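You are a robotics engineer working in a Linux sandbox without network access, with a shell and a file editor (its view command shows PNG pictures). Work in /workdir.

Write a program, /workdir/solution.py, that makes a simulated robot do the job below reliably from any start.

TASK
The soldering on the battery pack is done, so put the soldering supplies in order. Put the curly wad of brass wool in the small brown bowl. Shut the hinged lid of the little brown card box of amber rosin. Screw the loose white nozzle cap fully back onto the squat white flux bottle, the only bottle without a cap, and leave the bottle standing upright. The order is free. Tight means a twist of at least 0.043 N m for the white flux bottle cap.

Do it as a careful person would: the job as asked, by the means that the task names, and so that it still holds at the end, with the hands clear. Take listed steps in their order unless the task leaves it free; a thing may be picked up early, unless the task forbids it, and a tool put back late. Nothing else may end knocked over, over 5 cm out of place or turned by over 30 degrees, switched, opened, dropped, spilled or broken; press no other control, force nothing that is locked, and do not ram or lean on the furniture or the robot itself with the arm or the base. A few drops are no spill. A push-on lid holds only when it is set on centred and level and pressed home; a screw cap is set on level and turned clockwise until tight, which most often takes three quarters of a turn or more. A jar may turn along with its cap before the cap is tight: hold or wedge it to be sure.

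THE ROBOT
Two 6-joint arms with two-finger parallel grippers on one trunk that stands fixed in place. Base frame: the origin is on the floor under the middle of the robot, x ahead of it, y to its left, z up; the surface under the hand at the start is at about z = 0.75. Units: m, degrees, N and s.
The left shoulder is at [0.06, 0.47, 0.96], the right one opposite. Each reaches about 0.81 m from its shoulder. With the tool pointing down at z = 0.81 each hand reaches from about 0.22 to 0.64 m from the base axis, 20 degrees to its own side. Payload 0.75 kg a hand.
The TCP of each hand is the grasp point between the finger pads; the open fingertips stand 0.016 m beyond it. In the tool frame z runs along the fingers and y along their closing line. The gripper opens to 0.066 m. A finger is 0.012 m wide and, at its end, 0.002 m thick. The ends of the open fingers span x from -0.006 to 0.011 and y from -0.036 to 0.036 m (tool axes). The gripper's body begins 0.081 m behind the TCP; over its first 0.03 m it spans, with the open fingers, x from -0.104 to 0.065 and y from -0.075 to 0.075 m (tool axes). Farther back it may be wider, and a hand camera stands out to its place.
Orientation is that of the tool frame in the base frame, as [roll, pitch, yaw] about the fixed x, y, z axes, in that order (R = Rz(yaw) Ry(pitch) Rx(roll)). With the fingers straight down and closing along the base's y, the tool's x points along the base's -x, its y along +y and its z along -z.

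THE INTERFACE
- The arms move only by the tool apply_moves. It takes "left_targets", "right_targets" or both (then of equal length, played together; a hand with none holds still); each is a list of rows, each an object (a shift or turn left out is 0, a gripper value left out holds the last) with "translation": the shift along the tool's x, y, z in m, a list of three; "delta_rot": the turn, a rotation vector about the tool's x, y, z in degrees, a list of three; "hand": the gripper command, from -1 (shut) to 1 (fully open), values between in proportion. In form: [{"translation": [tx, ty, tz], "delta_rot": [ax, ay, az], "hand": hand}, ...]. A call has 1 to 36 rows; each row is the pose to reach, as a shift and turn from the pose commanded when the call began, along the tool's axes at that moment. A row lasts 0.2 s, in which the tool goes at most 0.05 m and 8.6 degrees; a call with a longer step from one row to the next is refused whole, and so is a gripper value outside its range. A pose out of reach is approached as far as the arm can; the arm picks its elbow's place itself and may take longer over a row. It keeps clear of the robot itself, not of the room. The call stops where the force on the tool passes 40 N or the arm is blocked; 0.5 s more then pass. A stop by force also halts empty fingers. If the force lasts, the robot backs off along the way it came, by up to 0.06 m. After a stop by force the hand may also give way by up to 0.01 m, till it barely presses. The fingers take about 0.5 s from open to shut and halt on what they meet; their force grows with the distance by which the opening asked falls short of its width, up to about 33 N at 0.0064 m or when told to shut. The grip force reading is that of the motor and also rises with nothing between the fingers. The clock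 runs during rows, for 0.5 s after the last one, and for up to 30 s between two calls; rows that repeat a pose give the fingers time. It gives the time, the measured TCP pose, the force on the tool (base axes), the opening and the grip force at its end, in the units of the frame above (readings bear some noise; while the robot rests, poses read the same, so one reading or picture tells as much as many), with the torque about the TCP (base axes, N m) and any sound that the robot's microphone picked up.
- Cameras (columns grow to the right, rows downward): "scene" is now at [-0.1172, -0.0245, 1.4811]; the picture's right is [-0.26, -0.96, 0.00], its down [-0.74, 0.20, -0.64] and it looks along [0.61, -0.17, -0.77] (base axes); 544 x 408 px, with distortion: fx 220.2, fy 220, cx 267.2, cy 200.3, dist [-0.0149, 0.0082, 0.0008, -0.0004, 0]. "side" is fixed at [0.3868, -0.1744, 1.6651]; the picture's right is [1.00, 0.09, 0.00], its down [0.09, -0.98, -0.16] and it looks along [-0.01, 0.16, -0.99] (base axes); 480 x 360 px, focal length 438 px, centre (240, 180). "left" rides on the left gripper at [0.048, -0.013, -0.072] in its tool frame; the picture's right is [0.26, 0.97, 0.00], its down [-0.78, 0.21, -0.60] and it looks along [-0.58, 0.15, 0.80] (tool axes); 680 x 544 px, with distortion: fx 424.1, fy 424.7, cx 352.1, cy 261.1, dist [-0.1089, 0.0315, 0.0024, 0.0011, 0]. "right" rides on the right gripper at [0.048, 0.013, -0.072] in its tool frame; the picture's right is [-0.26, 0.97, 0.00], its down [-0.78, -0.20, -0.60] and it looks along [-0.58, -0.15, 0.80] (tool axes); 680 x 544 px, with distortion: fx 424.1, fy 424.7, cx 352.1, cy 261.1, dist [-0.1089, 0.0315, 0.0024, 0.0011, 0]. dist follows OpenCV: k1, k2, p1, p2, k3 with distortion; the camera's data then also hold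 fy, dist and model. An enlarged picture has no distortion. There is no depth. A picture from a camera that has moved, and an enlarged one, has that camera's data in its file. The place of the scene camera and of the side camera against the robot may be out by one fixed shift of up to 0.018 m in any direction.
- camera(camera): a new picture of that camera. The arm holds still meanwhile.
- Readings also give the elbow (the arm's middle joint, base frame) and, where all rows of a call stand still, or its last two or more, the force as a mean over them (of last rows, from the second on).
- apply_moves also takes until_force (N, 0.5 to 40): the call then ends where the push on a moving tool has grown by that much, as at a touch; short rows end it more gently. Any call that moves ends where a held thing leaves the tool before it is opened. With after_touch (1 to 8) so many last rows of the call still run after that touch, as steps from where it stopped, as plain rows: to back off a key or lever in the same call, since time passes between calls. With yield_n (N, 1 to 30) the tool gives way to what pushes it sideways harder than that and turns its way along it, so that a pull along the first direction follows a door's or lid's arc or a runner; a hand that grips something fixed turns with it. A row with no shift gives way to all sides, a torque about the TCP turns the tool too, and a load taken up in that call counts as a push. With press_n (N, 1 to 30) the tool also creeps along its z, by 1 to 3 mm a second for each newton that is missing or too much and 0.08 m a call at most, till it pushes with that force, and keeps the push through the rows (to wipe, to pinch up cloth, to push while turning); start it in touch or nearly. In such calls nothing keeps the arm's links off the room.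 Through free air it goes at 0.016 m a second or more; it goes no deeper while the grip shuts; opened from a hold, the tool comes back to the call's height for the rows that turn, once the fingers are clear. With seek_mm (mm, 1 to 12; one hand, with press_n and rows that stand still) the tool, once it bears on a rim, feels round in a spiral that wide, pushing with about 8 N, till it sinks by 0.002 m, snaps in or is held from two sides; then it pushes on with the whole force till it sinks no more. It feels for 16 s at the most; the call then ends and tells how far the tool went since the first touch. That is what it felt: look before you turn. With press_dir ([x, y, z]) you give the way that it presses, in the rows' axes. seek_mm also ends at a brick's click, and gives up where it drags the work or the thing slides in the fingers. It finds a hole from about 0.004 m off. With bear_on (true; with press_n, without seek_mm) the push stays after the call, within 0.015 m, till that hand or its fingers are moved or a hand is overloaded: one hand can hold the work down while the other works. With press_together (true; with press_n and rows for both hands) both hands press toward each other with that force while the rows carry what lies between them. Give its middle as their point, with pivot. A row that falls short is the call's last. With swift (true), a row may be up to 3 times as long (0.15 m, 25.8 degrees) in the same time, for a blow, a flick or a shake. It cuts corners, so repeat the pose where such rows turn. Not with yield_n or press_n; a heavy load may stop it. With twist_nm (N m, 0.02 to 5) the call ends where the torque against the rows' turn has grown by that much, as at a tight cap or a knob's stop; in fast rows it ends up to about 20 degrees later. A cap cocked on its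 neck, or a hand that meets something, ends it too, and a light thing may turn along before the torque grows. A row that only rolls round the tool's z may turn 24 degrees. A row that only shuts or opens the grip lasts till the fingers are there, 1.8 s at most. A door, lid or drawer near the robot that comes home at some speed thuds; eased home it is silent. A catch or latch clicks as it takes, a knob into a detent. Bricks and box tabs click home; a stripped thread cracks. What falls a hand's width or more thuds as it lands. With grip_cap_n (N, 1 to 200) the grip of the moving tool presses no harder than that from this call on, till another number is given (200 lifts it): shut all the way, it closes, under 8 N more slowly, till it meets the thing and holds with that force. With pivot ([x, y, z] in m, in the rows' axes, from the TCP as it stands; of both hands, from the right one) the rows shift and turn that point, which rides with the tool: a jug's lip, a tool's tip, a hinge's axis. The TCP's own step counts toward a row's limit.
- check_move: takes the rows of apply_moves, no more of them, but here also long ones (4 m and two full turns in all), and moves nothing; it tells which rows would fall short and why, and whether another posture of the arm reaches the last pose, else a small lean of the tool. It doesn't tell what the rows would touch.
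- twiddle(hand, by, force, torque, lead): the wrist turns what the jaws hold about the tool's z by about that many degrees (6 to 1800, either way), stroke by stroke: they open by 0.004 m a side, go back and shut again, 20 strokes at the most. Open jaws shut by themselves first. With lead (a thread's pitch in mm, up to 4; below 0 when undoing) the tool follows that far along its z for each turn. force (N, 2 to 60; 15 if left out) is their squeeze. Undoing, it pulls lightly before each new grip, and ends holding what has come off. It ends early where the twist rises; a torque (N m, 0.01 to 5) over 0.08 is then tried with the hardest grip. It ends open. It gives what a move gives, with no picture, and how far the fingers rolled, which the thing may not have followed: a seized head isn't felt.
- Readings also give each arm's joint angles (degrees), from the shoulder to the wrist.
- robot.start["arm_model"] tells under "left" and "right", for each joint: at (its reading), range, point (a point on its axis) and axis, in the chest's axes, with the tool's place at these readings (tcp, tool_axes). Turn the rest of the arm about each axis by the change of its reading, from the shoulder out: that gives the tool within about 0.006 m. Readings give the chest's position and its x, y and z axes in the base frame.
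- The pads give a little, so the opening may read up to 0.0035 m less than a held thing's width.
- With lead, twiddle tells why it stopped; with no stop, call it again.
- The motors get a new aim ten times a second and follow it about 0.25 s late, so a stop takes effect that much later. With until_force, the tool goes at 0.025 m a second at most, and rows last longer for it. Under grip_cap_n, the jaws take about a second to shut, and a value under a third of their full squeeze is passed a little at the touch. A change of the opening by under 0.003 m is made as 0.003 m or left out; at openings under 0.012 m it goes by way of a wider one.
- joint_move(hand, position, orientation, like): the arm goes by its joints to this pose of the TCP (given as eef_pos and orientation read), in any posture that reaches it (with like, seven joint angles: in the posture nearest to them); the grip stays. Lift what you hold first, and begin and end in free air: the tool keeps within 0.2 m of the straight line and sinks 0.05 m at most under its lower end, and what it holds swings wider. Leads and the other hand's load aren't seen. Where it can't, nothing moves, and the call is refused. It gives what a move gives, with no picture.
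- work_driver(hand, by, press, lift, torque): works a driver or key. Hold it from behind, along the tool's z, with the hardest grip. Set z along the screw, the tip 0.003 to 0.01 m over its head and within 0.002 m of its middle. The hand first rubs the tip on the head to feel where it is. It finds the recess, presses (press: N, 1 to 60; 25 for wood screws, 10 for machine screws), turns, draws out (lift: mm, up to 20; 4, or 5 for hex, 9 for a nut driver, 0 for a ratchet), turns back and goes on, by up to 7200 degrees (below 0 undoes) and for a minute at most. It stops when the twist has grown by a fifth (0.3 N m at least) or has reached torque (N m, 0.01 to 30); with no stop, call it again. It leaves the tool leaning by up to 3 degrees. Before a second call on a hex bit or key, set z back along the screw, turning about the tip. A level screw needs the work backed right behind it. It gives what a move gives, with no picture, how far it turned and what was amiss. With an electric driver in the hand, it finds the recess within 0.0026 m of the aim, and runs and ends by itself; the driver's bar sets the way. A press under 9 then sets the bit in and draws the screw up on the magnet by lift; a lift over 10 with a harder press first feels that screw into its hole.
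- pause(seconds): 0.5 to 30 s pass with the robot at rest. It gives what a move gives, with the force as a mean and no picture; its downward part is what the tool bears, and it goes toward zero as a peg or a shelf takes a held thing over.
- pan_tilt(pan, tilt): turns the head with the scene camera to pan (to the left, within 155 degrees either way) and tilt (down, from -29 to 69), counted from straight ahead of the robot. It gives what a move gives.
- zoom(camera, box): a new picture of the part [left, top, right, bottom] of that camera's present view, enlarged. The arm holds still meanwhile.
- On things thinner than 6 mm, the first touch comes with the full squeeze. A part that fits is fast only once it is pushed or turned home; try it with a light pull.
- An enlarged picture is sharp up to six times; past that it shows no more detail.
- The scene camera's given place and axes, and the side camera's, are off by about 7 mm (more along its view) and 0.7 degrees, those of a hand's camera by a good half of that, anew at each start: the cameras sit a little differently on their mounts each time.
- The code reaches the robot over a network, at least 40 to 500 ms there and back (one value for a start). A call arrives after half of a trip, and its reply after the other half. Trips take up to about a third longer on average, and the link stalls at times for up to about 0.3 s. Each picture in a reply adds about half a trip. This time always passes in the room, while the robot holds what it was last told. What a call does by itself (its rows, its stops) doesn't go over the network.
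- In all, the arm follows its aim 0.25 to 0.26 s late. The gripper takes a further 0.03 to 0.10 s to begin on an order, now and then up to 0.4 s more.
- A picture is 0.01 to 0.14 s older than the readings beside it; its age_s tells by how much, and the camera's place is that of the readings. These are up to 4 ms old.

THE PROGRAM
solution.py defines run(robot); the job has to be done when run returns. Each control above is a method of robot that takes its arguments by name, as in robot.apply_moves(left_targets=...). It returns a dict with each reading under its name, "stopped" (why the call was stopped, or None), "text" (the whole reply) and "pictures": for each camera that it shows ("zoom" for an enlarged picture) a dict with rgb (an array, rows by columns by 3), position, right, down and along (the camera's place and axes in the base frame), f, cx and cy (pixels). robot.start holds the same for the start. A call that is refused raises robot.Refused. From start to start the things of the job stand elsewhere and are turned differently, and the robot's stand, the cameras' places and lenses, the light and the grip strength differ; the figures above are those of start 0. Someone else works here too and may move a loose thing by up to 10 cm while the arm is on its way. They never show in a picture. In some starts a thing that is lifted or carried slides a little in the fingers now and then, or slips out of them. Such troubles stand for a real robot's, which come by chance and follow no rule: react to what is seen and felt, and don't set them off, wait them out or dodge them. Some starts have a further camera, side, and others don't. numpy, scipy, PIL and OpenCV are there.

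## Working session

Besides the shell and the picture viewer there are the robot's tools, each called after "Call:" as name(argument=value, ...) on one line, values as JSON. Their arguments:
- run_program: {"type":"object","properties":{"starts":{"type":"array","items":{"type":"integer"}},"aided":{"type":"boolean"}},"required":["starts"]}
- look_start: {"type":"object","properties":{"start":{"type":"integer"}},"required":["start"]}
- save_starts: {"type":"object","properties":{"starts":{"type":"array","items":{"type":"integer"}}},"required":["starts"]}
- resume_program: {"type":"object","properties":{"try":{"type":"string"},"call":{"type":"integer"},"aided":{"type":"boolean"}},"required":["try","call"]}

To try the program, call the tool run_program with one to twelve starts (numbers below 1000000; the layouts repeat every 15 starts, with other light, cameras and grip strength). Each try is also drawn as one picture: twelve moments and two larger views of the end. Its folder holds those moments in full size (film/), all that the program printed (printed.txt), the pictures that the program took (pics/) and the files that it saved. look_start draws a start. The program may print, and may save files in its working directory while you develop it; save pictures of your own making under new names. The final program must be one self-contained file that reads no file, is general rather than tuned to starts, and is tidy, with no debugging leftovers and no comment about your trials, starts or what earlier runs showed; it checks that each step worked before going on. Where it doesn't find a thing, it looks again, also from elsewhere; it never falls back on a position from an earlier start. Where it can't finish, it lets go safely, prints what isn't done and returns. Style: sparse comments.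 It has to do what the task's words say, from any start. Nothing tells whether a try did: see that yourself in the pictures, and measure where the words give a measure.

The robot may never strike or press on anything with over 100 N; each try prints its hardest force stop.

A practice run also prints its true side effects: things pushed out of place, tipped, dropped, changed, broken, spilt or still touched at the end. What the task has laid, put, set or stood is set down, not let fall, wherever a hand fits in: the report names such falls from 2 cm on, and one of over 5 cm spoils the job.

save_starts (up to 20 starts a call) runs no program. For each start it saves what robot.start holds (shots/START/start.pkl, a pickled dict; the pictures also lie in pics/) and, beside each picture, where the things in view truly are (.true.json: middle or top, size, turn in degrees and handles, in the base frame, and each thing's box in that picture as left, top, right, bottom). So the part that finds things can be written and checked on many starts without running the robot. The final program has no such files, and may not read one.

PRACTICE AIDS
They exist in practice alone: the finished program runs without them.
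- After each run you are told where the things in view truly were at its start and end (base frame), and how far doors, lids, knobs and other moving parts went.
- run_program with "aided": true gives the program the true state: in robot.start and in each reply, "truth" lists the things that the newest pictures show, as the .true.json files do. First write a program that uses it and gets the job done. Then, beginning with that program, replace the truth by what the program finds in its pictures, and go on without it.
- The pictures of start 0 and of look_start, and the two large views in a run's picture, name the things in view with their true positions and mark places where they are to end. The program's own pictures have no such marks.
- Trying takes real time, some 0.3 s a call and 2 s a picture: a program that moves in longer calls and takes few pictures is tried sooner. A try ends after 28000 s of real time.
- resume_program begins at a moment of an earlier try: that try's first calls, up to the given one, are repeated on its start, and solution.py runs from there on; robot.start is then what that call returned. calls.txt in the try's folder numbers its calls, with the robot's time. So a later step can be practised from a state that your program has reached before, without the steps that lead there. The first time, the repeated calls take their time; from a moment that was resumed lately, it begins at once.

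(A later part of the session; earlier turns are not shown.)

Call:
run_program(starts=[238,181,189,187], aided=true)

```text
start 238: the program ran to its end; ended at 127 s after 66 calls; force stops 0; side effects: none; picture: runs/042_start238/film.png
truly, at the start (base frame, m): brass wool wad middle [0.479, -0.089, 0.758], turned 162.0 degrees; brown scrap bowl middle [0.569, -0.199, 0.764], turned -89.0 degrees; rosin box lid middle [0.469, 0.07, 0.779], turned to 110.0 degrees (shut 0.0, open 140.0); white flux bottle middle [0.567, -0.058, 0.785], turned 58.0 degrees; red balance wire middle [0.281, 0.131, 0.798]; white balance wire middle [0.272, 0.115, 0.797]; yellow balance wire middle [0.278, 0.14, 0.795]; bare battery pack middle [0.297, 0.124, 0.773], turned -106.0 degrees; red power lead middle [0.225, 0.112, 0.79]; grey power lead middle [0.359, 0.191, 0.779]; work lamp head middle [0.512, 0.244, 0.919], turned to -0.0 degrees (shut -35.0, open 35.0); solder wire middle [0.413, 0.192, 0.78]; rosin box middle [0.45, 0.07, 0.757], turned -90.0 degrees; solder spool middle [0.425, 0.19, 0.763], turned -90.0 degrees; pink wire offcut middle [0.371, 0.2, 0.751]; iron switch middle [0.304, -0.115, 0.773], turned to -12.0 degrees (shut -12.0, open 12.0)
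truly, at the end (base frame, m): brass wool wad middle [0.573, -0.195, 0.772], turned 142.0 degrees; brown scrap bowl middle [0.569, -0.199, 0.764], turned -89.0 degrees; rosin box lid middle [0.469, 0.07, 0.779], turned to 110.0 degrees (shut 0.0, open 140.0); white flux bottle middle [0.567, -0.058, 0.785], turned 58.0 degrees; white flux bottle cap middle [0.54, -0.115, 0.768], turned -90.0 degrees; mint pen cup middle [0.755, -0.195, 0.796], turned -90.0 degrees; glue gun trigger middle [0.694, -0.038, 0.763], turned to -0.0 degrees (shut 0.0, open 20.0); aluminium heat sink middle [0.755, -0.305, 0.764], turned -78.0 degrees; glue gun middle [0.693, -0.033, 0.763], turned -98.0 degrees; combination pliers middle [0.352, -0.251, 0.758], turned -90.0 degrees; iron plug middle [0.645, -0.455, 0.796], turned -90.0 degrees; pliers handle middle [0.325, -0.273, 0.758], turned to 0.0 degrees (shut 0.0, open 32.0); iron switch middle [0.304, -0.115, 0.773], turned to -12.0 degrees (shut -12.0, open 12.0); soldering iron middle [0.328, -0.067, 0.76], turned -118.0 degrees; work lamp head middle [0.512, 0.244, 0.919], turned to -0.0 degrees (shut -35.0, open 35.0); case screw middle [0.648, 0.079, 0.756], turned 94.0 degrees
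truly, parts that move: rosin box lid turns from 0 (shut) to 140 (open) degrees: 110 at the start, 110 to 110 on the way, 110 at the end; work lamp head turns from -35 (shut) to 35 (open) degrees: -0 at the start, -0 to -0 on the way, -0 at the end; iron switch turns from -12 (shut) to 12 (open) degrees: -12 at the start, -12 to -12 on the way, -12 at the end; pliers handle turns from 0 (shut) to 32 (open) degrees: 0 at the start, 0 to 0 on the way, 0 at the end; tweezers leg turns from 0 (shut) to 5 (open) degrees: -0 at the start, -0 to -0 on the way, -0 at the end; glue gun trigger turns from 0 (shut) to 20 (open) degrees: -0 at the start, -0 to -0 on the way, -0 at the end
offset 3
tucks 2

start 181: the program ran to its end; ended at 88 s after 58 calls; force stops 0; side effects: none; picture: runs/042_start181/film.png
truly, at the start (base frame, m): brass wool wad middle [0.482, -0.034, 0.758], turned 9.0 degrees; brown scrap bowl middle [0.54, -0.311, 0.764], turned 156.0 degrees; rosin box lid middle [0.469, 0.07, 0.779], turned to 110.0 degrees (shut 0.0, open 140.0); white flux bottle middle [0.555, -0.043, 0.785], turned 172.0 degrees; red balance wire middle [0.281, 0.131, 0.798]; white balance wire middle [0.272, 0.115, 0.797]; yellow balance wire middle [0.278, 0.14, 0.795]; work lamp head middle [0.512, 0.244, 0.919], turned to -0.0 degrees (shut -35.0, open 35.0); grey power lead middle [0.359, 0.191, 0.779]; bare battery pack middle [0.297, 0.124, 0.773], turned -106.0 degrees; red power lead middle [0.225, 0.112, 0.79]; solder wire middle [0.413, 0.192, 0.78]; solder spool middle [0.425, 0.19, 0.763], turned -90.0 degrees; pink wire offcut middle [0.371, 0.2, 0.751]; steel tweezers middle [0.287, 0.251, 0.754], turned -69.0 degrees; tweezers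 leg middle [0.287, 0.237, 0.754], turned to -0.0 degrees (shut 0.0, open 5.0)
truly, at the end (base frame, m): brass wool wad middle [0.533, -0.328, 0.774], turned -68.0 degrees; brown scrap bowl middle [0.54, -0.311, 0.764], turned 156.0 degrees; rosin box lid middle [0.469, 0.07, 0.779], turned to 110.0 degrees (shut 0.0, open 140.0); white flux bottle middle [0.555, -0.043, 0.785], turned 172.0 degrees; iron plug middle [0.645, -0.455, 0.796], turned -90.0 degrees; white flux bottle cap middle [0.54, -0.115, 0.768], turned -90.0 degrees; aluminium heat sink middle [0.755, -0.305, 0.764], turned -78.0 degrees; iron stand middle [0.52, -0.53, 0.771], turned -90.0 degrees; combination pliers middle [0.352, -0.251, 0.758], turned -90.0 degrees; pliers handle middle [0.325, -0.273, 0.758], turned to 0.0 degrees (shut 0.0, open 32.0); mint pen cup middle [0.755, -0.195, 0.796], turned -90.0 degrees; red half case middle [0.35, -0.478, 0.76], turned -87.0 degrees; work lamp head middle [0.512, 0.244, 0.919], turned to -0.0 degrees (shut -35.0, open 35.0); iron cord middle [0.332, -0.344, 0.683]; red balance wire middle [0.281, 0.131, 0.798]; yellow balance wire middle [0.278, 0.14, 0.795]
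truly, parts that move: rosin box lid turns from 0 (shut) to 140 (open) degrees: 110 at the start, 110 to 110 on the way, 110 at the end; work lamp head turns from -35 (shut) to 35 (open) degrees: -0 at the start, -0 to -0 on the way, -0 at the end; tweezers leg turns from 0 (shut) to 5 (open) degrees: -0 at the start, -0 to -0 on the way, -0 at the end; iron switch turns from -12 (shut) to 12 (open) degrees: -12 at the start, -12 to -12 on the way, -12 at the end; pliers handle turns from 0 (shut) to 32 (open) degrees: 0 at the start, 0 to 0 on the way, 0 at the end; glue gun trigger turns from 0 (shut) to 20 (open) degrees: -0 at the start, -0 to -0 on the way, -0 at the end
offset 1
tucks 1

start 189: the program ran to its end; ended at 146 s after 88 calls; force stops 0; side effects: none; picture: runs/042_start189/film.png
truly, at the start (base frame, m): brass wool wad middle [0.493, -0.053, 0.758], turned -61.0 degrees; brown scrap bowl middle [0.613, -0.234, 0.764], turned -13.0 degrees; rosin box lid middle [0.519, 0.07, 0.779], turned to 110.0 degrees (shut 0.0, open 140.0); white flux bottle middle [0.576, -0.028, 0.785], turned -95.0 degrees; white balance wire middle [0.322, 0.115, 0.797]; red balance wire middle [0.331, 0.131, 0.798]; red power lead middle [0.275, 0.112, 0.79]; yellow balance wire middle [0.328, 0.14, 0.795]; bare battery pack middle [0.347, 0.124, 0.773], turned -106.0 degrees; grey power lead middle [0.409, 0.191, 0.779]; iron switch middle [0.354, -0.115, 0.773], turned to -12.0 degrees (shut -12.0, open 12.0); tweezers leg middle [0.337, 0.237, 0.754], turned to -0.0 degrees (shut 0.0, open 5.0); steel tweezers middle [0.337, 0.251, 0.754], turned -69.0 degrees; soldering iron middle [0.378, -0.067, 0.76], turned -118.0 degrees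; solder wire middle [0.463, 0.192, 0.78]; work lamp head middle [0.562, 0.244, 0.919], turned to -0.0 degrees (shut -35.0, open 35.0)
truly, at the end (base frame, m): brass wool wad middle [0.612, -0.24, 0.772], turned -85.0 degrees; brown scrap bowl middle [0.613, -0.234, 0.764], turned -13.0 degrees; rosin box lid middle [0.519, 0.07, 0.779], turned to 110.0 degrees (shut 0.0, open 140.0); white flux bottle middle [0.576, -0.028, 0.785], turned -95.0 degrees; white flux bottle cap middle [0.59, -0.115, 0.768], turned -90.0 degrees; mint pen cup middle [0.805, -0.195, 0.796], turned -90.0 degrees; aluminium heat sink middle [0.805, -0.305, 0.764], turned -78.0 degrees; iron plug middle [0.695, -0.455, 0.796], turned -90.0 degrees; combination pliers middle [0.402, -0.251, 0.758], turned -90.0 degrees; glue gun trigger middle [0.744, -0.038, 0.763], turned to -0.0 degrees (shut 0.0, open 20.0); pliers handle middle [0.375, -0.273, 0.758], turned to 0.0 degrees (shut 0.0, open 32.0); glue gun middle [0.743, -0.033, 0.763], turned -98.0 degrees; iron switch middle [0.354, -0.115, 0.773], turned to -12.0 degrees (shut -12.0, open 12.0); soldering iron middle [0.378, -0.067, 0.76], turned -118.0 degrees; iron cord middle [0.382, -0.344, 0.683]; iron stand middle [0.57, -0.53, 0.771], turned -90.0 degrees
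truly, parts that move: rosin box lid turns from 0 (shut) to 140 (open) degrees: 110 at the start, 110 to 110 on the way, 110 at the end; iron switch turns from -12 (shut) to 12 (open) degrees: -12 at the start, -12 to -12 on the way, -12 at the end; tweezers leg turns from 0 (shut) to 5 (open) degrees: -0 at the start, -0 to -0 on the way, -0 at the end; work lamp head turns from -35 (shut) to 35 (open) degrees: -0 at the start, -0 to -0 on the way, -0 at the end; pliers handle turns from 0 (shut) to 32 (open) degrees: 0 at the start, 0 to 0 on the way, 0 at the end; glue gun trigger turns from 0 (shut) to 20 (open) degrees: -0 at the start, -0 to -0 on the way, -0 at the end
offset 3
tucks 4

start 187: the program ran to its end; ended at 177 s after 102 calls; force stops 0; side effects: none; picture: runs/042_start187/film.png
truly, at the start (base frame, m): brass wool wad middle [0.444, -0.084, 0.758], turned -108.0 degrees; brown scrap bowl middle [0.504, -0.295, 0.764], turned 176.0 degrees; rosin box lid middle [0.469, 0.07, 0.779], turned to 110.0 degrees (shut 0.0, open 140.0); white flux bottle middle [0.542, -0.06, 0.785], turned -68.0 degrees; iron switch middle [0.304, -0.115, 0.773], turned to -12.0 degrees (shut -12.0, open 12.0); red balance wire middle [0.281, 0.131, 0.798]; white balance wire middle [0.272, 0.115, 0.797]; soldering iron middle [0.328, -0.067, 0.76], turned -118.0 degrees; yellow balance wire middle [0.278, 0.14, 0.795]; red power lead middle [0.225, 0.112, 0.79]; combination pliers middle [0.352, -0.251, 0.758], turned -90.0 degrees; pliers handle middle [0.324, -0.273, 0.758], turned to 0.0 degrees (shut 0.0, open 32.0); bare battery pack middle [0.297, 0.124, 0.773], turned -106.0 degrees; grey power lead middle [0.359, 0.191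, 0.779]; work lamp head middle [0.512, 0.243, 0.919], turned to -0.0 degrees (shut -35.0, open 35.0); solder wire middle [0.413, 0.192, 0.78]
truly, at the end (base frame, m): brass wool wad middle [0.499, -0.287, 0.772], turned -127.0 degrees; brown scrap bowl middle [0.504, -0.295, 0.764], turned 176.0 degrees; rosin box lid middle [0.469, 0.07, 0.779], turned to 110.0 degrees (shut 0.0, open 140.0); white flux bottle middle [0.542, -0.06, 0.785], turned -68.0 degrees; combination pliers middle [0.352, -0.251, 0.758], turned -90.0 degrees; pliers handle middle [0.324, -0.273, 0.758], turned to 0.0 degrees (shut 0.0, open 32.0); white flux bottle cap middle [0.54, -0.115, 0.768], turned -90.0 degrees; iron plug middle [0.645, -0.455, 0.796], turned -90.0 degrees; iron stand middle [0.52, -0.53, 0.771], turned -90.0 degrees; red half case middle [0.35, -0.478, 0.76], turned -87.0 degrees; iron cord middle [0.331, -0.344, 0.683]; aluminium heat sink middle [0.755, -0.305, 0.764], turned -78.0 degrees; iron switch middle [0.304, -0.115, 0.773], turned to -12.0 degrees (shut -12.0, open 12.0); mint pen cup middle [0.755, -0.195, 0.796], turned -90.0 degrees; soldering iron middle [0.328, -0.067, 0.76], turned -118.0 degrees; work lamp head middle [0.512, 0.243, 0.919], turned to -0.0 degrees (shut -35.0, open 35.0)
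truly, parts that move: rosin box lid turns from 0 (shut) to 140 (open) degrees: 110 at the start, 110 to 110 on the way, 110 at the end; iron switch turns from -12 (shut) to 12 (open) degrees: -12 at the start, -12 to -12 on the way, -12 at the end; pliers handle turns from 0 (shut) to 32 (open) degrees: 0 at the start, 0 to 0 on the way, 0 at the end; work lamp head turns from -35 (shut) to 35 (open) degrees: -0 at the start, -0 to -0 on the way, -0 at the end; tweezers leg turns from 0 (shut) to 5 (open) degrees: -0 at the start, -0 to -0 on the way, -0 at the end; glue gun trigger turns from 0 (shut) to 20 (open) degrees: -0 at the start, -0 to -0 on the way, -0 at the end
offset 3
TROUBLE one end stays on the rim
TROUBLE one end stays on the rim
tucks 4
```

```bash
cd /workdir && grep "in bowl\|tuck" runs/042*/dbg.txt | cut -c1-220; wc -l src/*.py
```

```text
runs/042_start181/dbg.txt:[49] in bowl [ -1.5 -21.5  11. ] 57.14 112 [[0.538, -0.334, 0.775], -60.0, 101] [[0.54, -0.311, 0.764], 156.0, 0]
runs/042_start181/dbg.txt:[54] tuck p [ 577.78 -378.49  797.3 ] q5 151.89 lead [ 0.28 -0.32 -0.27  0.01 -0.35  0.05] F [-13.0, -3.4, 3.0] Mz 0.02 w 0.0 25.6 
runs/042_start181/dbg.txt:[58] in bowl [ -4.5 -15.5  11. ] 46.87 9 [[0.533, -0.328, 0.774], -68.0, 111] [[0.54, -0.311, 0.764], 156.0, 0]
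runs/042_start187/dbg.txt:[45] in bowl [-13.   7.  11.] 54.41 135 [[0.494, -0.289, 0.772], -129.0, 29] [[0.504, -0.295, 0.764], 176.0, 0]
runs/042_start187/dbg.txt:[49] tuck p [ 429.69 -284.46  797.43] q5 125.39 lead [ 0.18 -0.21 -0.38 -0.04 -0.2   0.47] F [-10.1, -5.9, 3.8] Mz 0.02 w 0.0 14.7 
runs/042_start187/dbg.txt:[53] in bowl [-8.  6. 11.] 48.7 23 [[0.499, -0.287, 0.772], -127.0, 29] [[0.504, -0.295, 0.764], 176.0, 0]
runs/042_start187/dbg.txt:[57] tuck p [ 433.53 -280.99  797.48] q5 131.3 lead [-0.01 -0.34 -0.35  0.13 -0.1   0.04] F [-4.2, -3.2, 4.0] Mz -0.05 w 0.0 15. 
runs/042_start187/dbg.txt:[61] in bowl [-8.2   7.62 11.  ] 49.04 35 [[0.499, -0.287, 0.772], -127.0, 29] [[0.504, -0.295, 0.764], 176.0, 0]
runs/042_start187/dbg.txt:[66] tuck p [ 434.62 -282.65  797.44] q5 124.94 lead [-0.16 -0.18 -0.39 -0.02  0.25  0.02] F [-7.9, -3.4, 4.4] Mz -0.03 w 0.0 15.3 
runs/042_start187/dbg.txt:[70] in bowl [-8.  6. 11.] 48.7 24 [[0.499, -0.287, 0.772], -127.0, 29] [[0.504, -0.295, 0.764], 176.0, 0]
runs/042_start187/dbg.txt:[74] tuck p [ 433.33 -280.94  797.25] q5 132. lead [ 0.   -0.3  -0.4   0.21 -0.13 -0.3 ] F [-5.3, -3.0, 3.1] Mz -0.01 w 0.0 15.4 
runs/042_start187/dbg.txt:[78] in bowl [-8.  7. 11.] 49.65 35 [[0.499, -0.287, 0.772], -127.0, 29] [[0.504, -0.295, 0.764], 176.0, 0]
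runs/042_start187/dbg.txt:[90] in bowl [-7.73  7.15 11.  ] 48.38 23 [[0.499, -0.287, 0.772], -127.0, 29] [[0.504, -0.295, 0.764], 176.0, 0]
runs/042_start187/dbg.txt:[102] in bowl [-8.  6. 11.] 47.8 17 [[0.499, -0.287, 0.772], -127.0, 29] [[0.504, -0.295, 0.764], 176.0, 0]
runs/042_start189/dbg.txt:[51] in bowl [-10.41 -14.27  11.  ] 57.38 190 [[0.604, -0.245, 0.773], -81.0, 33] [[0.613, -0.234, 0.764], -13.0, 0]
runs/042_start189/dbg.txt:[56] tuck p [ 558.39 -288.61  797.63] q5 62.25 lead [ 0.04 -3.08 -0.15 -0.27 -0.37 -0.07] F [-2.7, -1.2, -8.1] Mz -0.01 w 0.0 23.7 
runs/042_start189/dbg.txt:[60] in bowl [-3.5 -8.5 11. ] 48.41 44 [[0.611, -0.241, 0.772], -85.0, 29] [[0.613, -0.234, 0.764], -13.0, 0]
runs/042_start189/dbg.txt:[67] tuck p [ 564.76 -281.79  796.9 ] q5 62.27 lead [ 0.19 -0.2  -0.53 -0.13  0.04  0.29] F [-9.9, -4.1, 2.6] Mz 0.03 w 0.0 22.9 
runs/042_start189/dbg.txt:[71] in bowl [-3. -9. 11.] 48.17 35 [[0.612, -0.24, 0.772], -85.0, 29] [[0.613, -0.234, 0.764], -13.0, 0]
runs/042_start189/dbg.txt:[76] tuck p [ 564.16 -279.99  796.29] q5 62.29 lead [-0.03 -1.64 -0.47 -0.09 -0.18 -0.27] F [1.0, 0.1, -1.9] Mz -0.02 w 0.0 26.2 
runs/042_start189/dbg.txt:[80] in bowl [-3. -8. 11.] 47.51 25 [[0.612, -0.24, 0.772], -85.0, 29] [[0.613, -0.234, 0.764], -13.0, 0]
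runs/042_start189/dbg.txt:[84] tuck p [ 564.07 -280.41  796.62] q5 62.86 lead [ 0.03 -0.2  -0.34 -0.    0.12 -0.1 ] F [4.0, 2.3, 5.5] Mz -0.04 w 0.0 23.7 
runs/042_start189/dbg.txt:[88] in bowl [-3.  -7.5 11. ] 46.86 13 [[0.612, -0.24, 0.772], -85.0, 29] [[0.613, -0.234, 0.764], -13.0, 0]
runs/042_start238/dbg.txt:[47] in bowl [ 4.  20.5 11. ] 60.53 228 [[0.575, -0.183, 0.773], 145.0, 33] [[0.569, -0.199, 0.764], -89.0, 0]
runs/042_start238/dbg.txt:[51] tuck p [ 569.56 -121.47  796.68] q5 57.44 lead [-0.01 -0.36  0.11 -0.39 -0.18  0.43] F [0.7, 1.8, 5.2] Mz -0.09 w 0.0 18.1 
runs/042_start238/dbg.txt:[56] in bowl [ 2.5  8.5 11. ] 49.03 41 [[0.574, -0.193, 0.772], 143.0, 29] [[0.569, -0.199, 0.764], -89.0, 0]
runs/042_start238/dbg.txt:[61] tuck p [ 572.71 -132.89  795.5 ] q5 50.66 lead [-0.04 -3.12 -0.3   0.08 -0.36  0.1 ] F [18.4, 13.6, -7.0] Mz -0.04 w 0.0 18.5 
runs/042_start238/dbg.txt:[66] in bowl [ 2.5  6.  11. ] 45.71 0 [[0.573, -0.195, 0.772], 142.0, 29] [[0.569, -0.199, 0.764], -89.0, 0]
  239 src/a_core.py
  260 src/b_arm.py
  164 src/c_find.py
  703 src/d_job.py
 1366 total
```

```bash
cd /workdir && cat src/d_job.py
```

```text
PAD = np.array([1.0, 0, 12.5]) * MM  # where a thing is gripped, in the tool frame
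NEAR = 0.555  # how far from the shoulder the tool can point straight down
FAR = 0.715  # how far it can work on the bench when it leans
STROKE = 160  # degrees of wrist roll to either side
ABOVE = (NECK + 0.012) * Z
# What the hand keeps off, as upright cylinders (radius, height).
BULK = {"bottle": [(0.025, 0.055), (0.009, 0.07)], "cap": [(0.011, 0.014), (0.004, 0.036)],
        "capped bottle": [(0.025, 0.055), (0.011, 0.098)], "fallen cap": [(0.036, 0.025)],
        "bowl": [(0.046, 0.027)], "wool": [(0.035, 0.017)], "box": [(0.033, 0.042)]}
# The height of the grip, the thing's width there and the opening before it.
GRIP = {"bottle": (0.034, 0.049, JAW), "cap": (0.007, 0.021, 0.04), "capped bottle": (HOME + 0.008, 0.021, 0.04),
        "fallen cap": (0.007, 0.021, 0.034), "wool": (0.007, 0.024, 0.044)}
PROFILE = {"bottle": BOTTLE, "cap": CAP, "capped bottle": capped(HOME), "fallen cap": CAP}
BENCH = [np.array([x, y, TABLE]) for x in (0.5, 0.65, 0.35) for y in (-0.1, 0.05, -0.25)]


def short_of(value, bad, good):
    return max(0.0, (good - value) / (good - bad)) ** 2 + 20 * (value < bad)


def stroke(way, side, width, R):
    """The tool poses that take the fingertip on that side along a way."""
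    tip = R @ (0.003, np.sign(R[:, 1] @ side) * width / 2, TIP)
    return [(p - tip, R) for p in way]


class Job:
    def __init__(self, robot):
        self.robot = robot
        self.left, self.right = Arm(robot, "left"), Arm(robot, "right")
        self.arm = self.left
        self.at, self.axis = {}, {}
        self.curls = self.box = None
        self.held = self.hold = None
        self.lags = []
        self.tucks = 0

    def use(self, arm):
        """Put the other arm away and go on with this one."""
        if arm is not self.arm:
            self.park()
            self.arm = arm
        if not arm.mount:
            self.calibrate()

    def calibrate(self):
        """Gauge the camera on the fingers, held up against the wall, and the joints on the upright bottle."""
        arm = self.arm
        for waist in (8, 20, -4, 32) if arm is self.right else (40, 52, 28):
            arm.jump(np.radians([waist, 40, 45, 0, 25, 0]))
            arm.find_mount()
            if arm.mount:
                break
        else:
            raise Trouble("the hand camera does not show the fingers")
        self.survey()
        name = "bottle" if "bottle" in self.at else "capped bottle"
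        for slant in (0, 60) if name in self.at else ():
            self.sight(name, self.watch(self.at[name] + 0.03 * Z, 0.2, slant), 0.06)

    def needs_left(self, p):
        return self.right.reach(p) > max(FAR, self.left.reach(p))

    # Moving

    def gap(self, P, skip=()):
        gaps = [np.hypot(np.maximum(norm((P - p)[..., :2]) - r, 0), np.maximum(P[..., 2] - p[2] - h, 0)).min()
                for name, p in self.at.items() if name not in (self.held, *skip) for r, h in BULK[name]]
        return min(gaps, default=1.0)

    def load(self):
        """Points around the held thing, in the tool frame."""
        if not self.held:
            return np.zeros((0, 3))
        ring = np.array([heading(a) for a in np.arange(24) * np.pi / 12]) * BULK[self.held][0][0]
        return self.hold.p + np.vstack([ring, ring / 2]) @ self.hold.R.T

    def strain(self, poses, width, skip=()):
        """How badly a chain of tool poses suits the arm and the things that stand about."""
        arm = self.arm
        if max(norm(p - 0.2 * R[:, 2] - arm.shoulder) for p, R in poses) > 0.6:
            return np.inf
        try:
            q = arm.posture(*poses[0])
            path = np.array([q, *arm.line(poses[1:], 0.02, q)])
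        except Trouble:
            return np.inf
        poses = [arm.pose(q) for q in path]
        fingers, body, load = (np.vstack([P @ R.T + p for p, R in poses])
                               for P in (*hand_points(width, arm.mirror), self.load()))
        return (3 * short_of(path[:, 2].min() / DEG, 42, 58) + short_of(path[:, 4].min() / DEG, 12, 28)
                + short_of(np.minimum(path - arm.limits[:, 0], arm.limits[:, 1] - path).min() / DEG, 2, 15)
                + short_of(self.gap(np.vstack([fingers, body, load]), skip), 0.003, 0.02)
                + short_of(body[:, 2].min() - TABLE, 0.015, 0.05))

    def stretch(self, goal, tilt):
        """How badly a lean of the hand, which it keeps while it carries, reaches the goal."""
        return 3 * short_of(NEAR + 0.2 * np.sin(tilt * DEG) - self.arm.reach(goal), -0.015, 0.005)

    def best(self, options, width, skip=()):
        """The poses of the easiest of some (cost, poses) options."""
        least, choice = 20.0, None
        for cost, poses in sorted(options, key=lambda o: o[0]):
            if cost < least:
                cost += self.strain(poses, width, skip)
                if cost < least:
                    least, choice = cost, poses
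        if choice is None:
            raise Trouble("there is no free way")
        dbg('best', least, self.arm.posture(*choice[0]) / DEG)
        return choice

    def strokes(self, way, side, width):
        """The options for a stroke with the fingers' flat faces toward that side."""
        options = []
        for tilt, swing, roll in product(range(5, 61, 5), range(-60, 61, 15), range(-170, 181, 10)):
            R = self.arm.facing(way[-1], tilt, swing, roll)
            askew = np.arccos(min(1, abs(R[:, 1] @ side))) / DEG
            if askew < 45:
                # The gripper's long side is better kept to the right, away from the lamp.
                options.append((tilt / 80 + (askew / 20) ** 2 + 0.5 * (R[1, 0] < 0), stroke(way, side, width, R)))
        return options

    def follow(self, path, **options):
        stop = self.arm.track(path, **options)
        if stop:
            raise Trouble("the arm stopped: " + stop)

    def go(self, *poses, step=0.015, **options):
        self.follow(self.arm.line(poses, step), **options)

    def raised(self, p, R):
        rise = max(0.0, TABLE + 0.12 - (np.vstack(hand_points(JAW, self.arm.mirror)) @ R.T + p)[:, 2].min())
        return p + rise * (Z - 0.2 * self.arm.outward(p)), R

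    def travel(self, p, R, width=None):
        """Go to a pose over the top of everything."""
        arm = self.arm
        self.go(self.raised(*arm.pose()), step=0.02)
        if arm.adrift:
            a, A = arm.pose()
            arm.jump(arm.posture(*self.raised(a + 0.04 * Z - 0.02 * arm.outward(a), A)))
        q = arm.posture(*self.raised(p, R))
        across = np.linspace(arm.q, q, int(abs((q - arm.q) * (2, 2, 1.5, 1, 1, 1)).max() / (7 * DEG)) + 2)[1:]
        self.follow([*across, *arm.line([(p, R)], 0.02, q)], width=width)

    def withdraw(self, distance):
        a, A = self.arm.pose()
        self.go((a + distance * unit(Z - 2 * A[:, 2]), A), step=0.01)

    # Looking

    def viewing(self, c, R, distance):
        """The tool pose from which the camera sees c between the fingertips."""
        eye = self.arm.mount[0]
        return c - R @ (eye + unit(PAD - eye) * distance), R

    def watch(self, c, distance, slant=25):
        """Take a picture of c, from about slant degrees off the vertical."""
        arm, options = self.arm, []
        for tilt, (swing, roll), back in product(range(0, 60, 9), ((0, 0), (25, 165)), (0, 0.05, 0.1)):
            R = arm.facing(c, tilt, swing, roll)
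            cost = abs(angle(R @ (arm.mount[0] - PAD), Z) / DEG - slant) / 40 + back * 5 + roll / 600
            options.append((cost, [self.viewing(c, R, distance + back)]))
        self.travel(*self.best(options, JAW)[0], JAW)
        return arm.look()

    def sight_body(self, name, view, centre, radius):
        arm, profile = self.arm, PROFILE[name]
        fit = find_standing(view, profile, centre, radius, 2 if arm.taught else 6)
        if not fit or name == "cap" and radius > 0.05 and fit.score < 0.87 and find_fallen_cap(
                view, fit.p, 0.02, least=max(0.9, fit.score + 0.1)):
            return None
        arm.learn(fit_body(view, profile, fit.p, fit.R, [0.03] * 3 + [0.2, 0.2, 0.01], 5))
        seen = (fit.p - view.p) @ view.R
        arm.place(view)
        dbg('body', fit.score, fit.shown, fit.p[2] / MM)
        return level(fit_body(view, profile, level(view.p + view.R @ seen, TABLE), np.eye(3),
                              [0.02, 0.02, MM, 0.01, 0.01, 0.01], 8).p, TABLE)

    def over_bowl(self, p):
        return "bowl" in self.at and bool(norm(level(p - self.at["bowl"])) < 0.045)

    def sight_wool(self, view, centre, radius):
        for floor in (TABLE, TABLE + 0.011):
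            curls = find_wool(view, centre, radius, floor + 0.008)
            if curls is None:
                return None
            p = level(cv2.minEnclosingCircle(curls[:, :2].astype(np.float32))[0], floor)
            self.curls = curls - p
            if not self.over_bowl(p):
                break
        return p

    def sight(self, name, view, radius=0.03, centre=None):
        """Note where the picture shows a thing, if it does."""
        centre, p = self.at[name] if centre is None else centre, None
        if name == "bowl":
            p = find_bowl(view, centre, radius)
        elif name == "wool":
            p = self.sight_wool(view, centre, radius)
        elif name == "box":
            box = find_open_box(view, centre, radius)
            if box:
                p, self.box = box.p, box
        elif name == "fallen cap":
            fit = find_fallen_cap(view, centre, radius, self.axis[name] if radius < 0.05 else None)
            if fit:
                dbg('lying', fit.score, fit.axis)
                p, self.axis[name] = fit.p, fit.axis
        else:
            p = self.sight_body(name, view, centre, radius)
        dbg('sight', name, radius, p is not None and p / MM, p is not None and (p - centre)[:2] / MM, T(name))
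        if p is not None:
            self.at[name] = p
        return p is not None

    def search(self, *names):
        """Look for things where they were last seen, then all over the bench; forget those not found."""
        last = [(self.at[name], [name]) for name in names if name in self.at]
        missing = list(names)
        for slant, (c, wanted) in [*product((25, 0), last), *product((25, 0), product(BENCH, [names]))]:
            if set(wanted) & set(missing):
                view = self.watch(c, 0.33, slant)
                missing = [name for name in missing if not self.sight(name, view, 0.22, c)]
        for name in missing:
            self.at.pop(name, None)

    def need(self, *names):
        for name in names:
            if name not in self.at:
                raise Trouble(f"the {name} is nowhere to be seen")

    def survey(self, *names):
        """Find these things anew, and with them the tall ones that could be in the way."""
        self.search(*(["capped bottle"] if "capped bottle" in self.at else ["cap", "bottle"]), *names)
        self.need(*names)

    def shifted(self, name, view):
        """How far a thing is from where it was; without bound if the arm had to go and look for it."""
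        was = self.at[name]
        if self.sight(name, view) or self.sight(name, view, 0.13):
            return norm(self.at[name] - was)
        if self.held:
            raise Trouble(f"the {name} is not where it was")
        self.search(name)
        self.need(name)
        return np.inf

    # Picking and placing

    def clasp(self, name, force, slack):
        arm, (_, size, width) = self.arm, GRIP[name]
        arm.grip(0, force)
        st(arm, 'clasp')
        if abs(arm.width - size) > slack:
            arm.grip(width)
            return False
        a, A = arm.pose()
        self.held, self.hold = name, Fit((self.at[name] - a) @ A, A.T @ align(Z, self.axis.get(name, Z)))
        return True

    def take(self, name, stances):
        """Grip the bottle or the cap in the easiest of some (cost, tilt, swing, roll) stances."""
        arm, (height, _, width) = self.arm, GRIP[name]
        back = PROFILE[name][-1, 1] - height + 0.02

        def grasp(R, behind=0.0, above=0.0):
            return self.at[name] + height * self.axis.get(name, Z) - R @ (PAD + behind * Z) + above * Z, R

        self.need(name)
        for attempt in range(6):
            options = []
            for cost, *stance in stances:
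                R = arm.facing(self.at[name], *stance)
                whim = 0.15 * max(0, attempt - 1) * np.random.rand()  # later attempts come from other sides
                options.append((cost + whim, [grasp(R, back), grasp(R), grasp(R, above=0.02)]))
            p, R = self.best(options, width, [name])[0]
            self.travel(p, R, width)
            if self.shifted(name, arm.look()) > 0.015:
                continue
            self.go(grasp(R, 0.7 * back), grasp(R, above=0.004), step=0.008)
            if self.shifted(name, arm.look()) > 0.005:
                continue
            arm.settle(*grasp(R), 2 * MM if width == JAW else MM)
            dbg('settled', (arm.pose()[0] - grasp(R)[0]) / MM)
            if self.shifted(name, arm.look()) > 0.003:
                continue
            if self.clasp(name, 14, 0.004):
                self.hold.p[1] = 0
                return
        raise Trouble(f"the {name} could not be gripped")

    def check_hold(self):
        """See how the bottle or the cap sits in the fingers now, and tell how clearly."""
        view, (a, A) = self.arm.look(), self.arm.pose()
        fits = [fit_body(view, PROFILE[self.held], a + A @ self.hold.p - slid * MM * Z, A @ self.hold.R,
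                         np.r_[0.2 * MM, 0.05 * MM, 0.2 * MM, 0.003, 0.008, 0.001] * reach, reach, A, either)
                for slid, (reach, either) in product((0, 3, 7, 12), ((5, 5), (12, 12), (25, 3)))]
        fit = max(fits, key=lambda f: f.score)
        dbg('hold', (fit.p - a) @ A / MM, fit.axis @ A / DEG, fit.score, T(self.held))
        if fit.score > 0.6:
            self.hold = Fit((fit.p - a) @ A, A.T @ fit.R)
        return fit.score

    def holding_at(self, p, R):
        """The tool pose near R that has the held thing upright with its foot at p."""
        R = align(R @ self.hold.axis, Z) @ R
        return p - R @ self.hold.p, R

    def swung(self, goal, spin):
        """The turn about the vertical with which the hand reaches over to goal."""
        return turn_of(align(self.arm.outward(self.arm.pose()[0]), self.arm.outward(goal))) + spin * DEG * Z

    def carry_high(self, goal):
        A = self.arm.pose()[1]
        options = [(abs(spin) / 200, [self.holding_at(goal, turn(self.swung(goal, spin)) @ A)])
                   for spin in range(-90, 91, 15)]
        self.travel(*self.best(options, self.arm.width)[0])

    def carry_low(self, goal):
        """Take the held thing to goal, around what stands in the way if that can be done."""
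        a, A = self.arm.pose()
        p = a + A @ self.hold.p
< truncated lines 327-394 >
...f.at.pop("fallen cap")
            leans = [arm.facing(goal, *stance) for stance in product(range(15, 56, 4), range(-60, 61, 15), (0, 180))]
            leans = [(4 * angle(R @ self.hold.axis, Z), R) for R in leans if angle(R @ self.hold.axis, Z) < 36 * DEG]
            spins = [turn(spin * DEG * Z) @ arm.pose()[1] for spin in range(0, 360, 15)]
            options = []
            for cost, R in leans + [(8 + 3 * arm.outward(goal) @ R @ self.hold.axis, R) for R in spins]:
                p = goal + rest_height(CAP, R @ self.hold.axis) * Z - R @ self.hold.p
                options.append((cost, [(p + 0.02 * Z, R), (p, R)]))
            above, down = self.best(options, arm.width)
            self.travel(*above)
            self.go(down, step=0.004)
            dbg('stand', down[1] @ self.hold.axis, arm.look() and T('cap'))
            self.release(GRIP["cap"][2])
            self.withdraw(CAP[-1, 1])
            if self.sight("cap", self.watch(goal, 0.22), 0.05):
                return
            self.at["fallen cap"] = self.at.pop("cap")
        raise Trouble("the cap cannot be stood up")

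    def far(self, name):
        return self.right.reach(self.at[name]) > NEAR

    def bring_within(self, name, reach):
        goal = self.spot_for(name, self.at[name], reach)
        self.take(name, [(tilt / 80 + abs(swing) / 300 + roll / 600 + self.stretch(goal, tilt), tilt, swing, roll)
                         for tilt, swing, roll in product(range(0, 61, 3), range(-60, 61, 15), (0, 180))])
        self.carry_low(goal + 0.012 * Z)
        self.put(goal)
        if self.shifted(name, self.arm.look()) > 0.02:
            raise Trouble(f"the {name} does not stand where it was put")

    def bring_near(self, name):
        """Stand a thing where the right hand can point straight down on it."""
        self.need(name)
        if self.needs_left(self.at[name]):
            self.use(self.left)
            self.need(name)
            self.bring_within(name, FAR - 0.02)
            self.use(self.right)
            self.survey()
            self.need(name)
        if self.far(name):
            self.bring_within(name, NEAR)

    # The wool

    def pinch(self, R):
        """Where a tool of this orientation straddles the wool's middle, and the opening that it needs."""
        across = unit(level(R[:, 1]))
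        along = np.cross(Z, across)
        s, t = self.curls @ along, self.curls @ across
        strip = t[abs(s - s.mean()) < 0.006]
        middle = self.at["wool"] + s.mean() * along + (strip.min() + strip.max()) / 2 * across
        width = np.ptp(strip) + 0.011
        tips = np.array([(x, y, TIP) for x in (-0.002, 0.008) for y in (-width / 2, width / 2)])
        return level(middle - R @ (0.003, 0, 0.012), middle[2] + MM - (tips @ R[2]).min()), width

    def take_wool(self):
        arm, rolls = self.arm, (0, 25, -25, 50, -50, 155, -155, 180)
        for _ in range(6):
            options = []
            for tilt, swing, roll in product(range(0, 50, 6), range(-75, 76, 15), rolls):
                R = arm.facing(self.at["wool"], tilt, swing, roll)
                g, width = self.pinch(R)
                cost = 100 * width + 5 * abs(R[2, 1]) + tilt / 60 + self.stretch(self.at["bowl"], tilt)
                options.append((cost, [self.viewing(self.at["wool"], R, 0.19), (g - 0.04 * R[:, 2], R), (g, R)]))
            above, R = self.best(options, GRIP["wool"][2], ["wool"])[0]
            self.travel(above, R, JAW)
            if self.shifted("wool", arm.look()) > 0.015:
                continue
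            g, width = self.pinch(R)
            self.go((g - 0.04 * R[:, 2], R), (g + 0.004 * Z, R), step=0.008,
                    width=np.clip(width, 0.036, GRIP["wool"][2]))
            arm.settle(g, R, MM, 2)
            dbg('settled', (arm.pose()[0] - g) / MM, width / MM, arm.look() and T('wool'))
            if self.clasp("wool", 14, 0.0085):
                return
        raise Trouble("the wool could not be gripped")

    def lower_wool(self):
        arm = self.arm
        for _ in range(5):
            self.carry_high(self.at["bowl"] + 0.045 * Z)
            R = arm.pose()[1]
            if self.shifted("bowl", arm.look()) < 0.015:
                self.go(self.holding_at(self.at["bowl"] + 0.033 * Z, R), step=0.006)
                if self.shifted("bowl", arm.look()) < 0.005:
                    break
        else:
            raise Trouble("the bowl does not stay put")
        arm.settle(*self.holding_at(self.at["bowl"] + 0.03 * Z, R), 2 * MM, 3)
        self.go(self.holding_at(self.at["bowl"] + 0.013 * Z, R), step=0.004)
        st(arm, 'wool down'); dbg(arm.look() and T('wool'), T('bowl'))
        self.release(arm.width + 0.016)
        self.withdraw(0.05)

    def overhang(self):
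        """The points of the wool that stick out of the bowl, counted from the bowl's middle."""
        for slant in (0, 25):
            view = self.watch(self.at["bowl"], 0.24, slant)
            if (self.sight("bowl", view, 0.12) and self.sight("wool", view, 0.04, self.at["bowl"])
                    and self.over_bowl(self.at["wool"])):
                off = (self.curls + self.at["wool"] - self.at["bowl"]) * (1, 1, 0)
                dbg('in bowl', (self.at["wool"] - self.at["bowl"]) / MM, norm(off).max() / MM, (norm(off) > 0.046).sum(), T('wool'), T('bowl'))
                return off[norm(off) > BULK["bowl"][0][0]]
        raise Trouble("it is not seen in the bowl")

    def tuck_in(self, overhang):
        """Push the end of the wool that lies on the rim inward with the shut fingers."""
        out = unit(overhang[norm(overhang) > norm(overhang).max() - 0.006].mean(0))
        behind = norm(overhang).max() + 0.016
        way = [self.at["bowl"] + r * out + z * Z for r, z in ((behind, 0.06), (behind, 0.031), (0.041, 0.031),
                                                              (0.048, 0.06))]
        poses = self.best(self.strokes(way, out, 0), 0, ["bowl", "wool"])
        self.travel(*poses[0], 0)
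        self.go(poses[1], step=0.006)
        self.arm.settle(*poses[1], MM, 3)
        st(self.arm, 'tuck'); dbg((self.arm.pose()[0] - poses[1][0]) / MM)
        self.go(*poses[2:], step=0.004)

    def stow_wool(self):
        self.survey("bowl", "wool")
        if not self.over_bowl(self.at["wool"]):
            self.take_wool()
            self.lower_wool()
        while len(overhang := self.overhang()) > 0.01 * len(self.curls):
            if self.tucks >= 4:
                raise Trouble("one end stays on the rim")
            self.tucks += 1
            self.tuck_in(overhang)

    # The rosin box

    def sweep_lid(self):
        """Draw one fingertip along the lid's arc from behind, and press the lid down."""
        arm, width = self.arm, 0.024
        arc = np.array([(0.033, 0, 0.06), (0.033, 0, 0.033), lid_point(90 * DEG, 0.02),
                        *(lid_point(a * DEG, 0.02, 0.002) for a in (70, 50, 30, 15, 0))])
        options = self.strokes(self.box.p + arc @ self.box.R.T, self.box.R[:, 0], width)
        above, R = self.best(options, width, ["box", "wool"])[0]
        self.travel(above + self.box.R @ (-0.025, 0, 0.025), R, JAW)
        view = arm.look()
        if angle(view.p - self.box.p, Z) < 25 * DEG:
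            self.sight("box", view)
        poses = stroke(self.box.p + arc @ self.box.R.T, self.box.R[:, 0], width, R)
        self.go(poses[0], step=0.008, width=width)
        self.go(*poses[1:], step=0.004)
        arm.play([arm.q + arm.bearing(3)] * 3)
        st(arm, 'lid'); dbg('LID', (arm.pose()[0] - poses[-1][0]) / MM, R[2, 0])
        p = arm.pose()[0]
        self.go((p + 0.03 * Z, R), step=0.008)
        return p[2] - poses[-1][0][2] < 0.006

    def shut_box(self):
        self.survey(*([] if self.box else ["box"]))
        pressed = False
        for _ in range(5):
            if self.needs_left(self.box.p):
                self.use(self.left)
            view = self.watch(self.box.p, 0.22, 0)
            if not self.sight("box", view, 0.1, self.box.p):
                if not label_shown(view, self.box):
                    self.survey("box")
                    continue
                if pressed:
                    dbg('SHUT', T('lid'), T('box'))
                    return
            pressed = self.sweep_lid()
        raise Trouble("the lid does not stay shut")

    # The cap

    def look_past_cap(self):
        view = self.arm.look()
        a, A = self.arm.pose()
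        view.hide(outline(CAP + (MM, 0), a + A @ self.hold.p, A @ self.hold.R, view.p, MM)[0])
        return view

    def gauge_cap(self, R):
        """Measure the cap's hold beside the bottle's neck, against a ground that shows it well."""
        scores = []
        for aside in ((-0.022, 0, 0), (0.02, 0.055, 0), (0.02, -0.055, 0)):
            self.go(self.holding_at(self.at["bottle"] + ABOVE + R @ aside, R), step=0.01)
            scores.append(self.check_hold())
            if scores[-1] > 0.85:
                break
        if max(scores) < 0.6 or angle(self.hold.axis, -Z) > 3.5 * DEG or abs(self.hold.p[0] - PAD[0]) > 0.003:
            raise Trouble("the cap sits askew in the fingers")

    def seat_cap(self):
        """Set the cap on the neck, so that it sinks down to the thread."""
        arm = self.arm
        self.take("cap", [(abs(roll + 90) / 600, 0, 0, roll) for roll in range(-150, 151, 15)])
        arm.grip(0)
        R = arm.facing(self.at["bottle"], roll=-STROKE)
        self.travel(*self.holding_at(self.at["bottle"] + ABOVE - 0.022 * R[:, 0], R))
        for k in range(10):
            self.gauge_cap(R)
            for over, slack in ((ABOVE, 0.02), ((NECK + 0.005) * Z, 0.005)):
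                self.go(self.holding_at(self.at["bottle"] + over, R), step=0.004)
                if self.shifted("bottle", self.look_past_cap()) > slack:
                    raise Trouble("the bottle has moved")
            mouth = self.at["bottle"] + (NECK + 0.0025) * Z + (k > 2) * MM * heading(2.4 * k - 3)
            arm.settle(*self.holding_at(mouth, R), 0.5 * MM, 12)
            dbg('hover', (arm.pose()[0] - self.holding_at(self.at["bottle"] + NECK * Z, R)[0]) / MM, arm.look() and T('cap'), T('bottle'))
            # The last stretch is made with the shoulder alone, so that friction holds the other joints still.
            rise = np.eye(6)[1] / arm.forward(arm.q)[2][2, 1]
            self.follow([arm.q - depth * rise for depth in (0.004, 0.008, 0.012)])
            a, A = arm.pose()
            dbg('seat', (a + A @ self.hold.p - self.at['bottle']) / MM, arm.look() and T('cap'), T('bottle')); st(arm, 'st')
            if (a + A @ self.hold.p)[2] < TABLE + (NECK + SEATED) / 2:
                self.at["capped bottle"] = self.at.pop("bottle")
                del self.at["cap"]
                self.held, self.lags = "capped bottle", []
                return
            self.go(self.holding_at(self.at["bottle"] + ABOVE, R), step=0.004)
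        raise Trouble("the cap does not go onto the neck")

    def screw_cap(self):
        """Turn the cap clockwise for one stroke, wedging the bottle on the bench; tell whether it is tight."""
        arm, base = self.arm, self.arm.q
        while arm.q[5] < (STROKE - 10) * DEG:
            aim = base + arm.bearing(np.clip(len(self.lags) - 7, 8, 21))
            aim[5] = arm.q[5] + 20 * DEG
            stop = arm.play([aim])
            ss(arm)
            if stop:
                raise Trouble("the arm stopped: " + stop)
            # The wrist trails its aim in proportion to the twist; the first, free turns show its own friction.
            self.lags.append(aim[5] - arm.q[5])
            twist = (np.median(self.lags[-5:]) - np.mean(self.lags[:8])) * arm.STIFFNESS[5]
            if len(self.lags) > 10 and twist > 1.8 * TIGHT:
                dbg('lags', np.array(self.lags) / DEG)
                return True
        return False

    def cap_height(self):
        """How high on the bottle the cap's rim is; without bound if the neck is bare."""
        name = "bottle" if "bottle" in self.at else "capped bottle"
        view = self.watch(self.at[name] + 0.05 * Z, 0.2, 55)
        if self.shifted(name, view) > 0.02:
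            raise Trouble("the bottle has moved")
        p = self.at.pop(name)
        shapes = {np.inf: BOTTLE, **{rim: capped(rim) for rim in np.arange(HOME - MM, NECK - MM / 2, MM)}}
        rim = max(shapes, key=lambda rim: fit_body(view, shapes[rim], p, np.eye(3), [0.003] * 3 + [0.01] * 3).support)
        dbg('END', rim / MM, T('cap'), T('bottle'))
        self.at["bottle" if rim > NECK else "capped bottle"] = p
        return rim

    def cap_bottle(self):
        self.survey()
        if "capped bottle" in self.at and self.far("capped bottle"):
            self.at["bottle"] = self.at.pop("capped bottle")
        if "capped bottle" not in self.at:
            self.bring_near("bottle")
        if "cap" in self.at or self.cap_height() > NECK:
            if "cap" not in self.at:
                self.stand_cap()
            self.bring_near("cap")
            self.seat_cap()
        for _ in range(3):
            if not self.held:
                self.take("capped bottle", [(0, 0, 0, -STROKE)])
            tight = self.screw_cap()
            self.release(GRIP["cap"][2])
            self.withdraw(0.045)
            if tight and self.cap_height() < (HOME + SEATED) / 2:
                return
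        raise Trouble("the cap does not come tight")

    def let_go(self):
        """Put back what is still in the hand, open it and lift it clear."""
        arm = self.arm
        with suppress(Trouble, self.robot.Refused):
            arm.play([arm.aim] * 3)
            st(arm, 'letgo')
            if self.held in ("bottle", "cap", "wool") and arm.width > 0.004:
                home = self.at[self.held]
                (self.carry_high if self.held == "wool" else self.carry_low)(home + 0.012 * Z)
                self.put(home)
        self.held = None
        with suppress(Trouble, self.robot.Refused):
            arm.grip(min(JAW, arm.width + 0.02))
            self.go(self.raised(*arm.pose()))

    def park(self):
        rest = self.arm.shoulder + (0.21, 0.2 * self.arm.mirror, 0.14)
        self.travel(rest, self.arm.facing(rest))


def run(robot):
    job = Job(robot)
    todo = {job.stow_wool: "the wool is not in the bowl", job.shut_box: "the rosin box is not shut",
            job.cap_bottle: "the flux bottle is not capped"}
    reasons = {}
    for _, step, _ in product(range(3), list(todo), range(3)):
        if step in todo:
            dbg('STEP', step.__name__)
            try:
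                job.use(job.right)
                step()
                del todo[step]
            except (Trouble, robot.Refused) as trouble:
                dbg('TROUBLE', trouble)
                reasons[step] = trouble
                job.let_go()
    with suppress(Trouble, robot.Refused):
        job.park()
    for step, what in todo.items():
        print(f"Not done: {what} ({reasons[step]}).")
```

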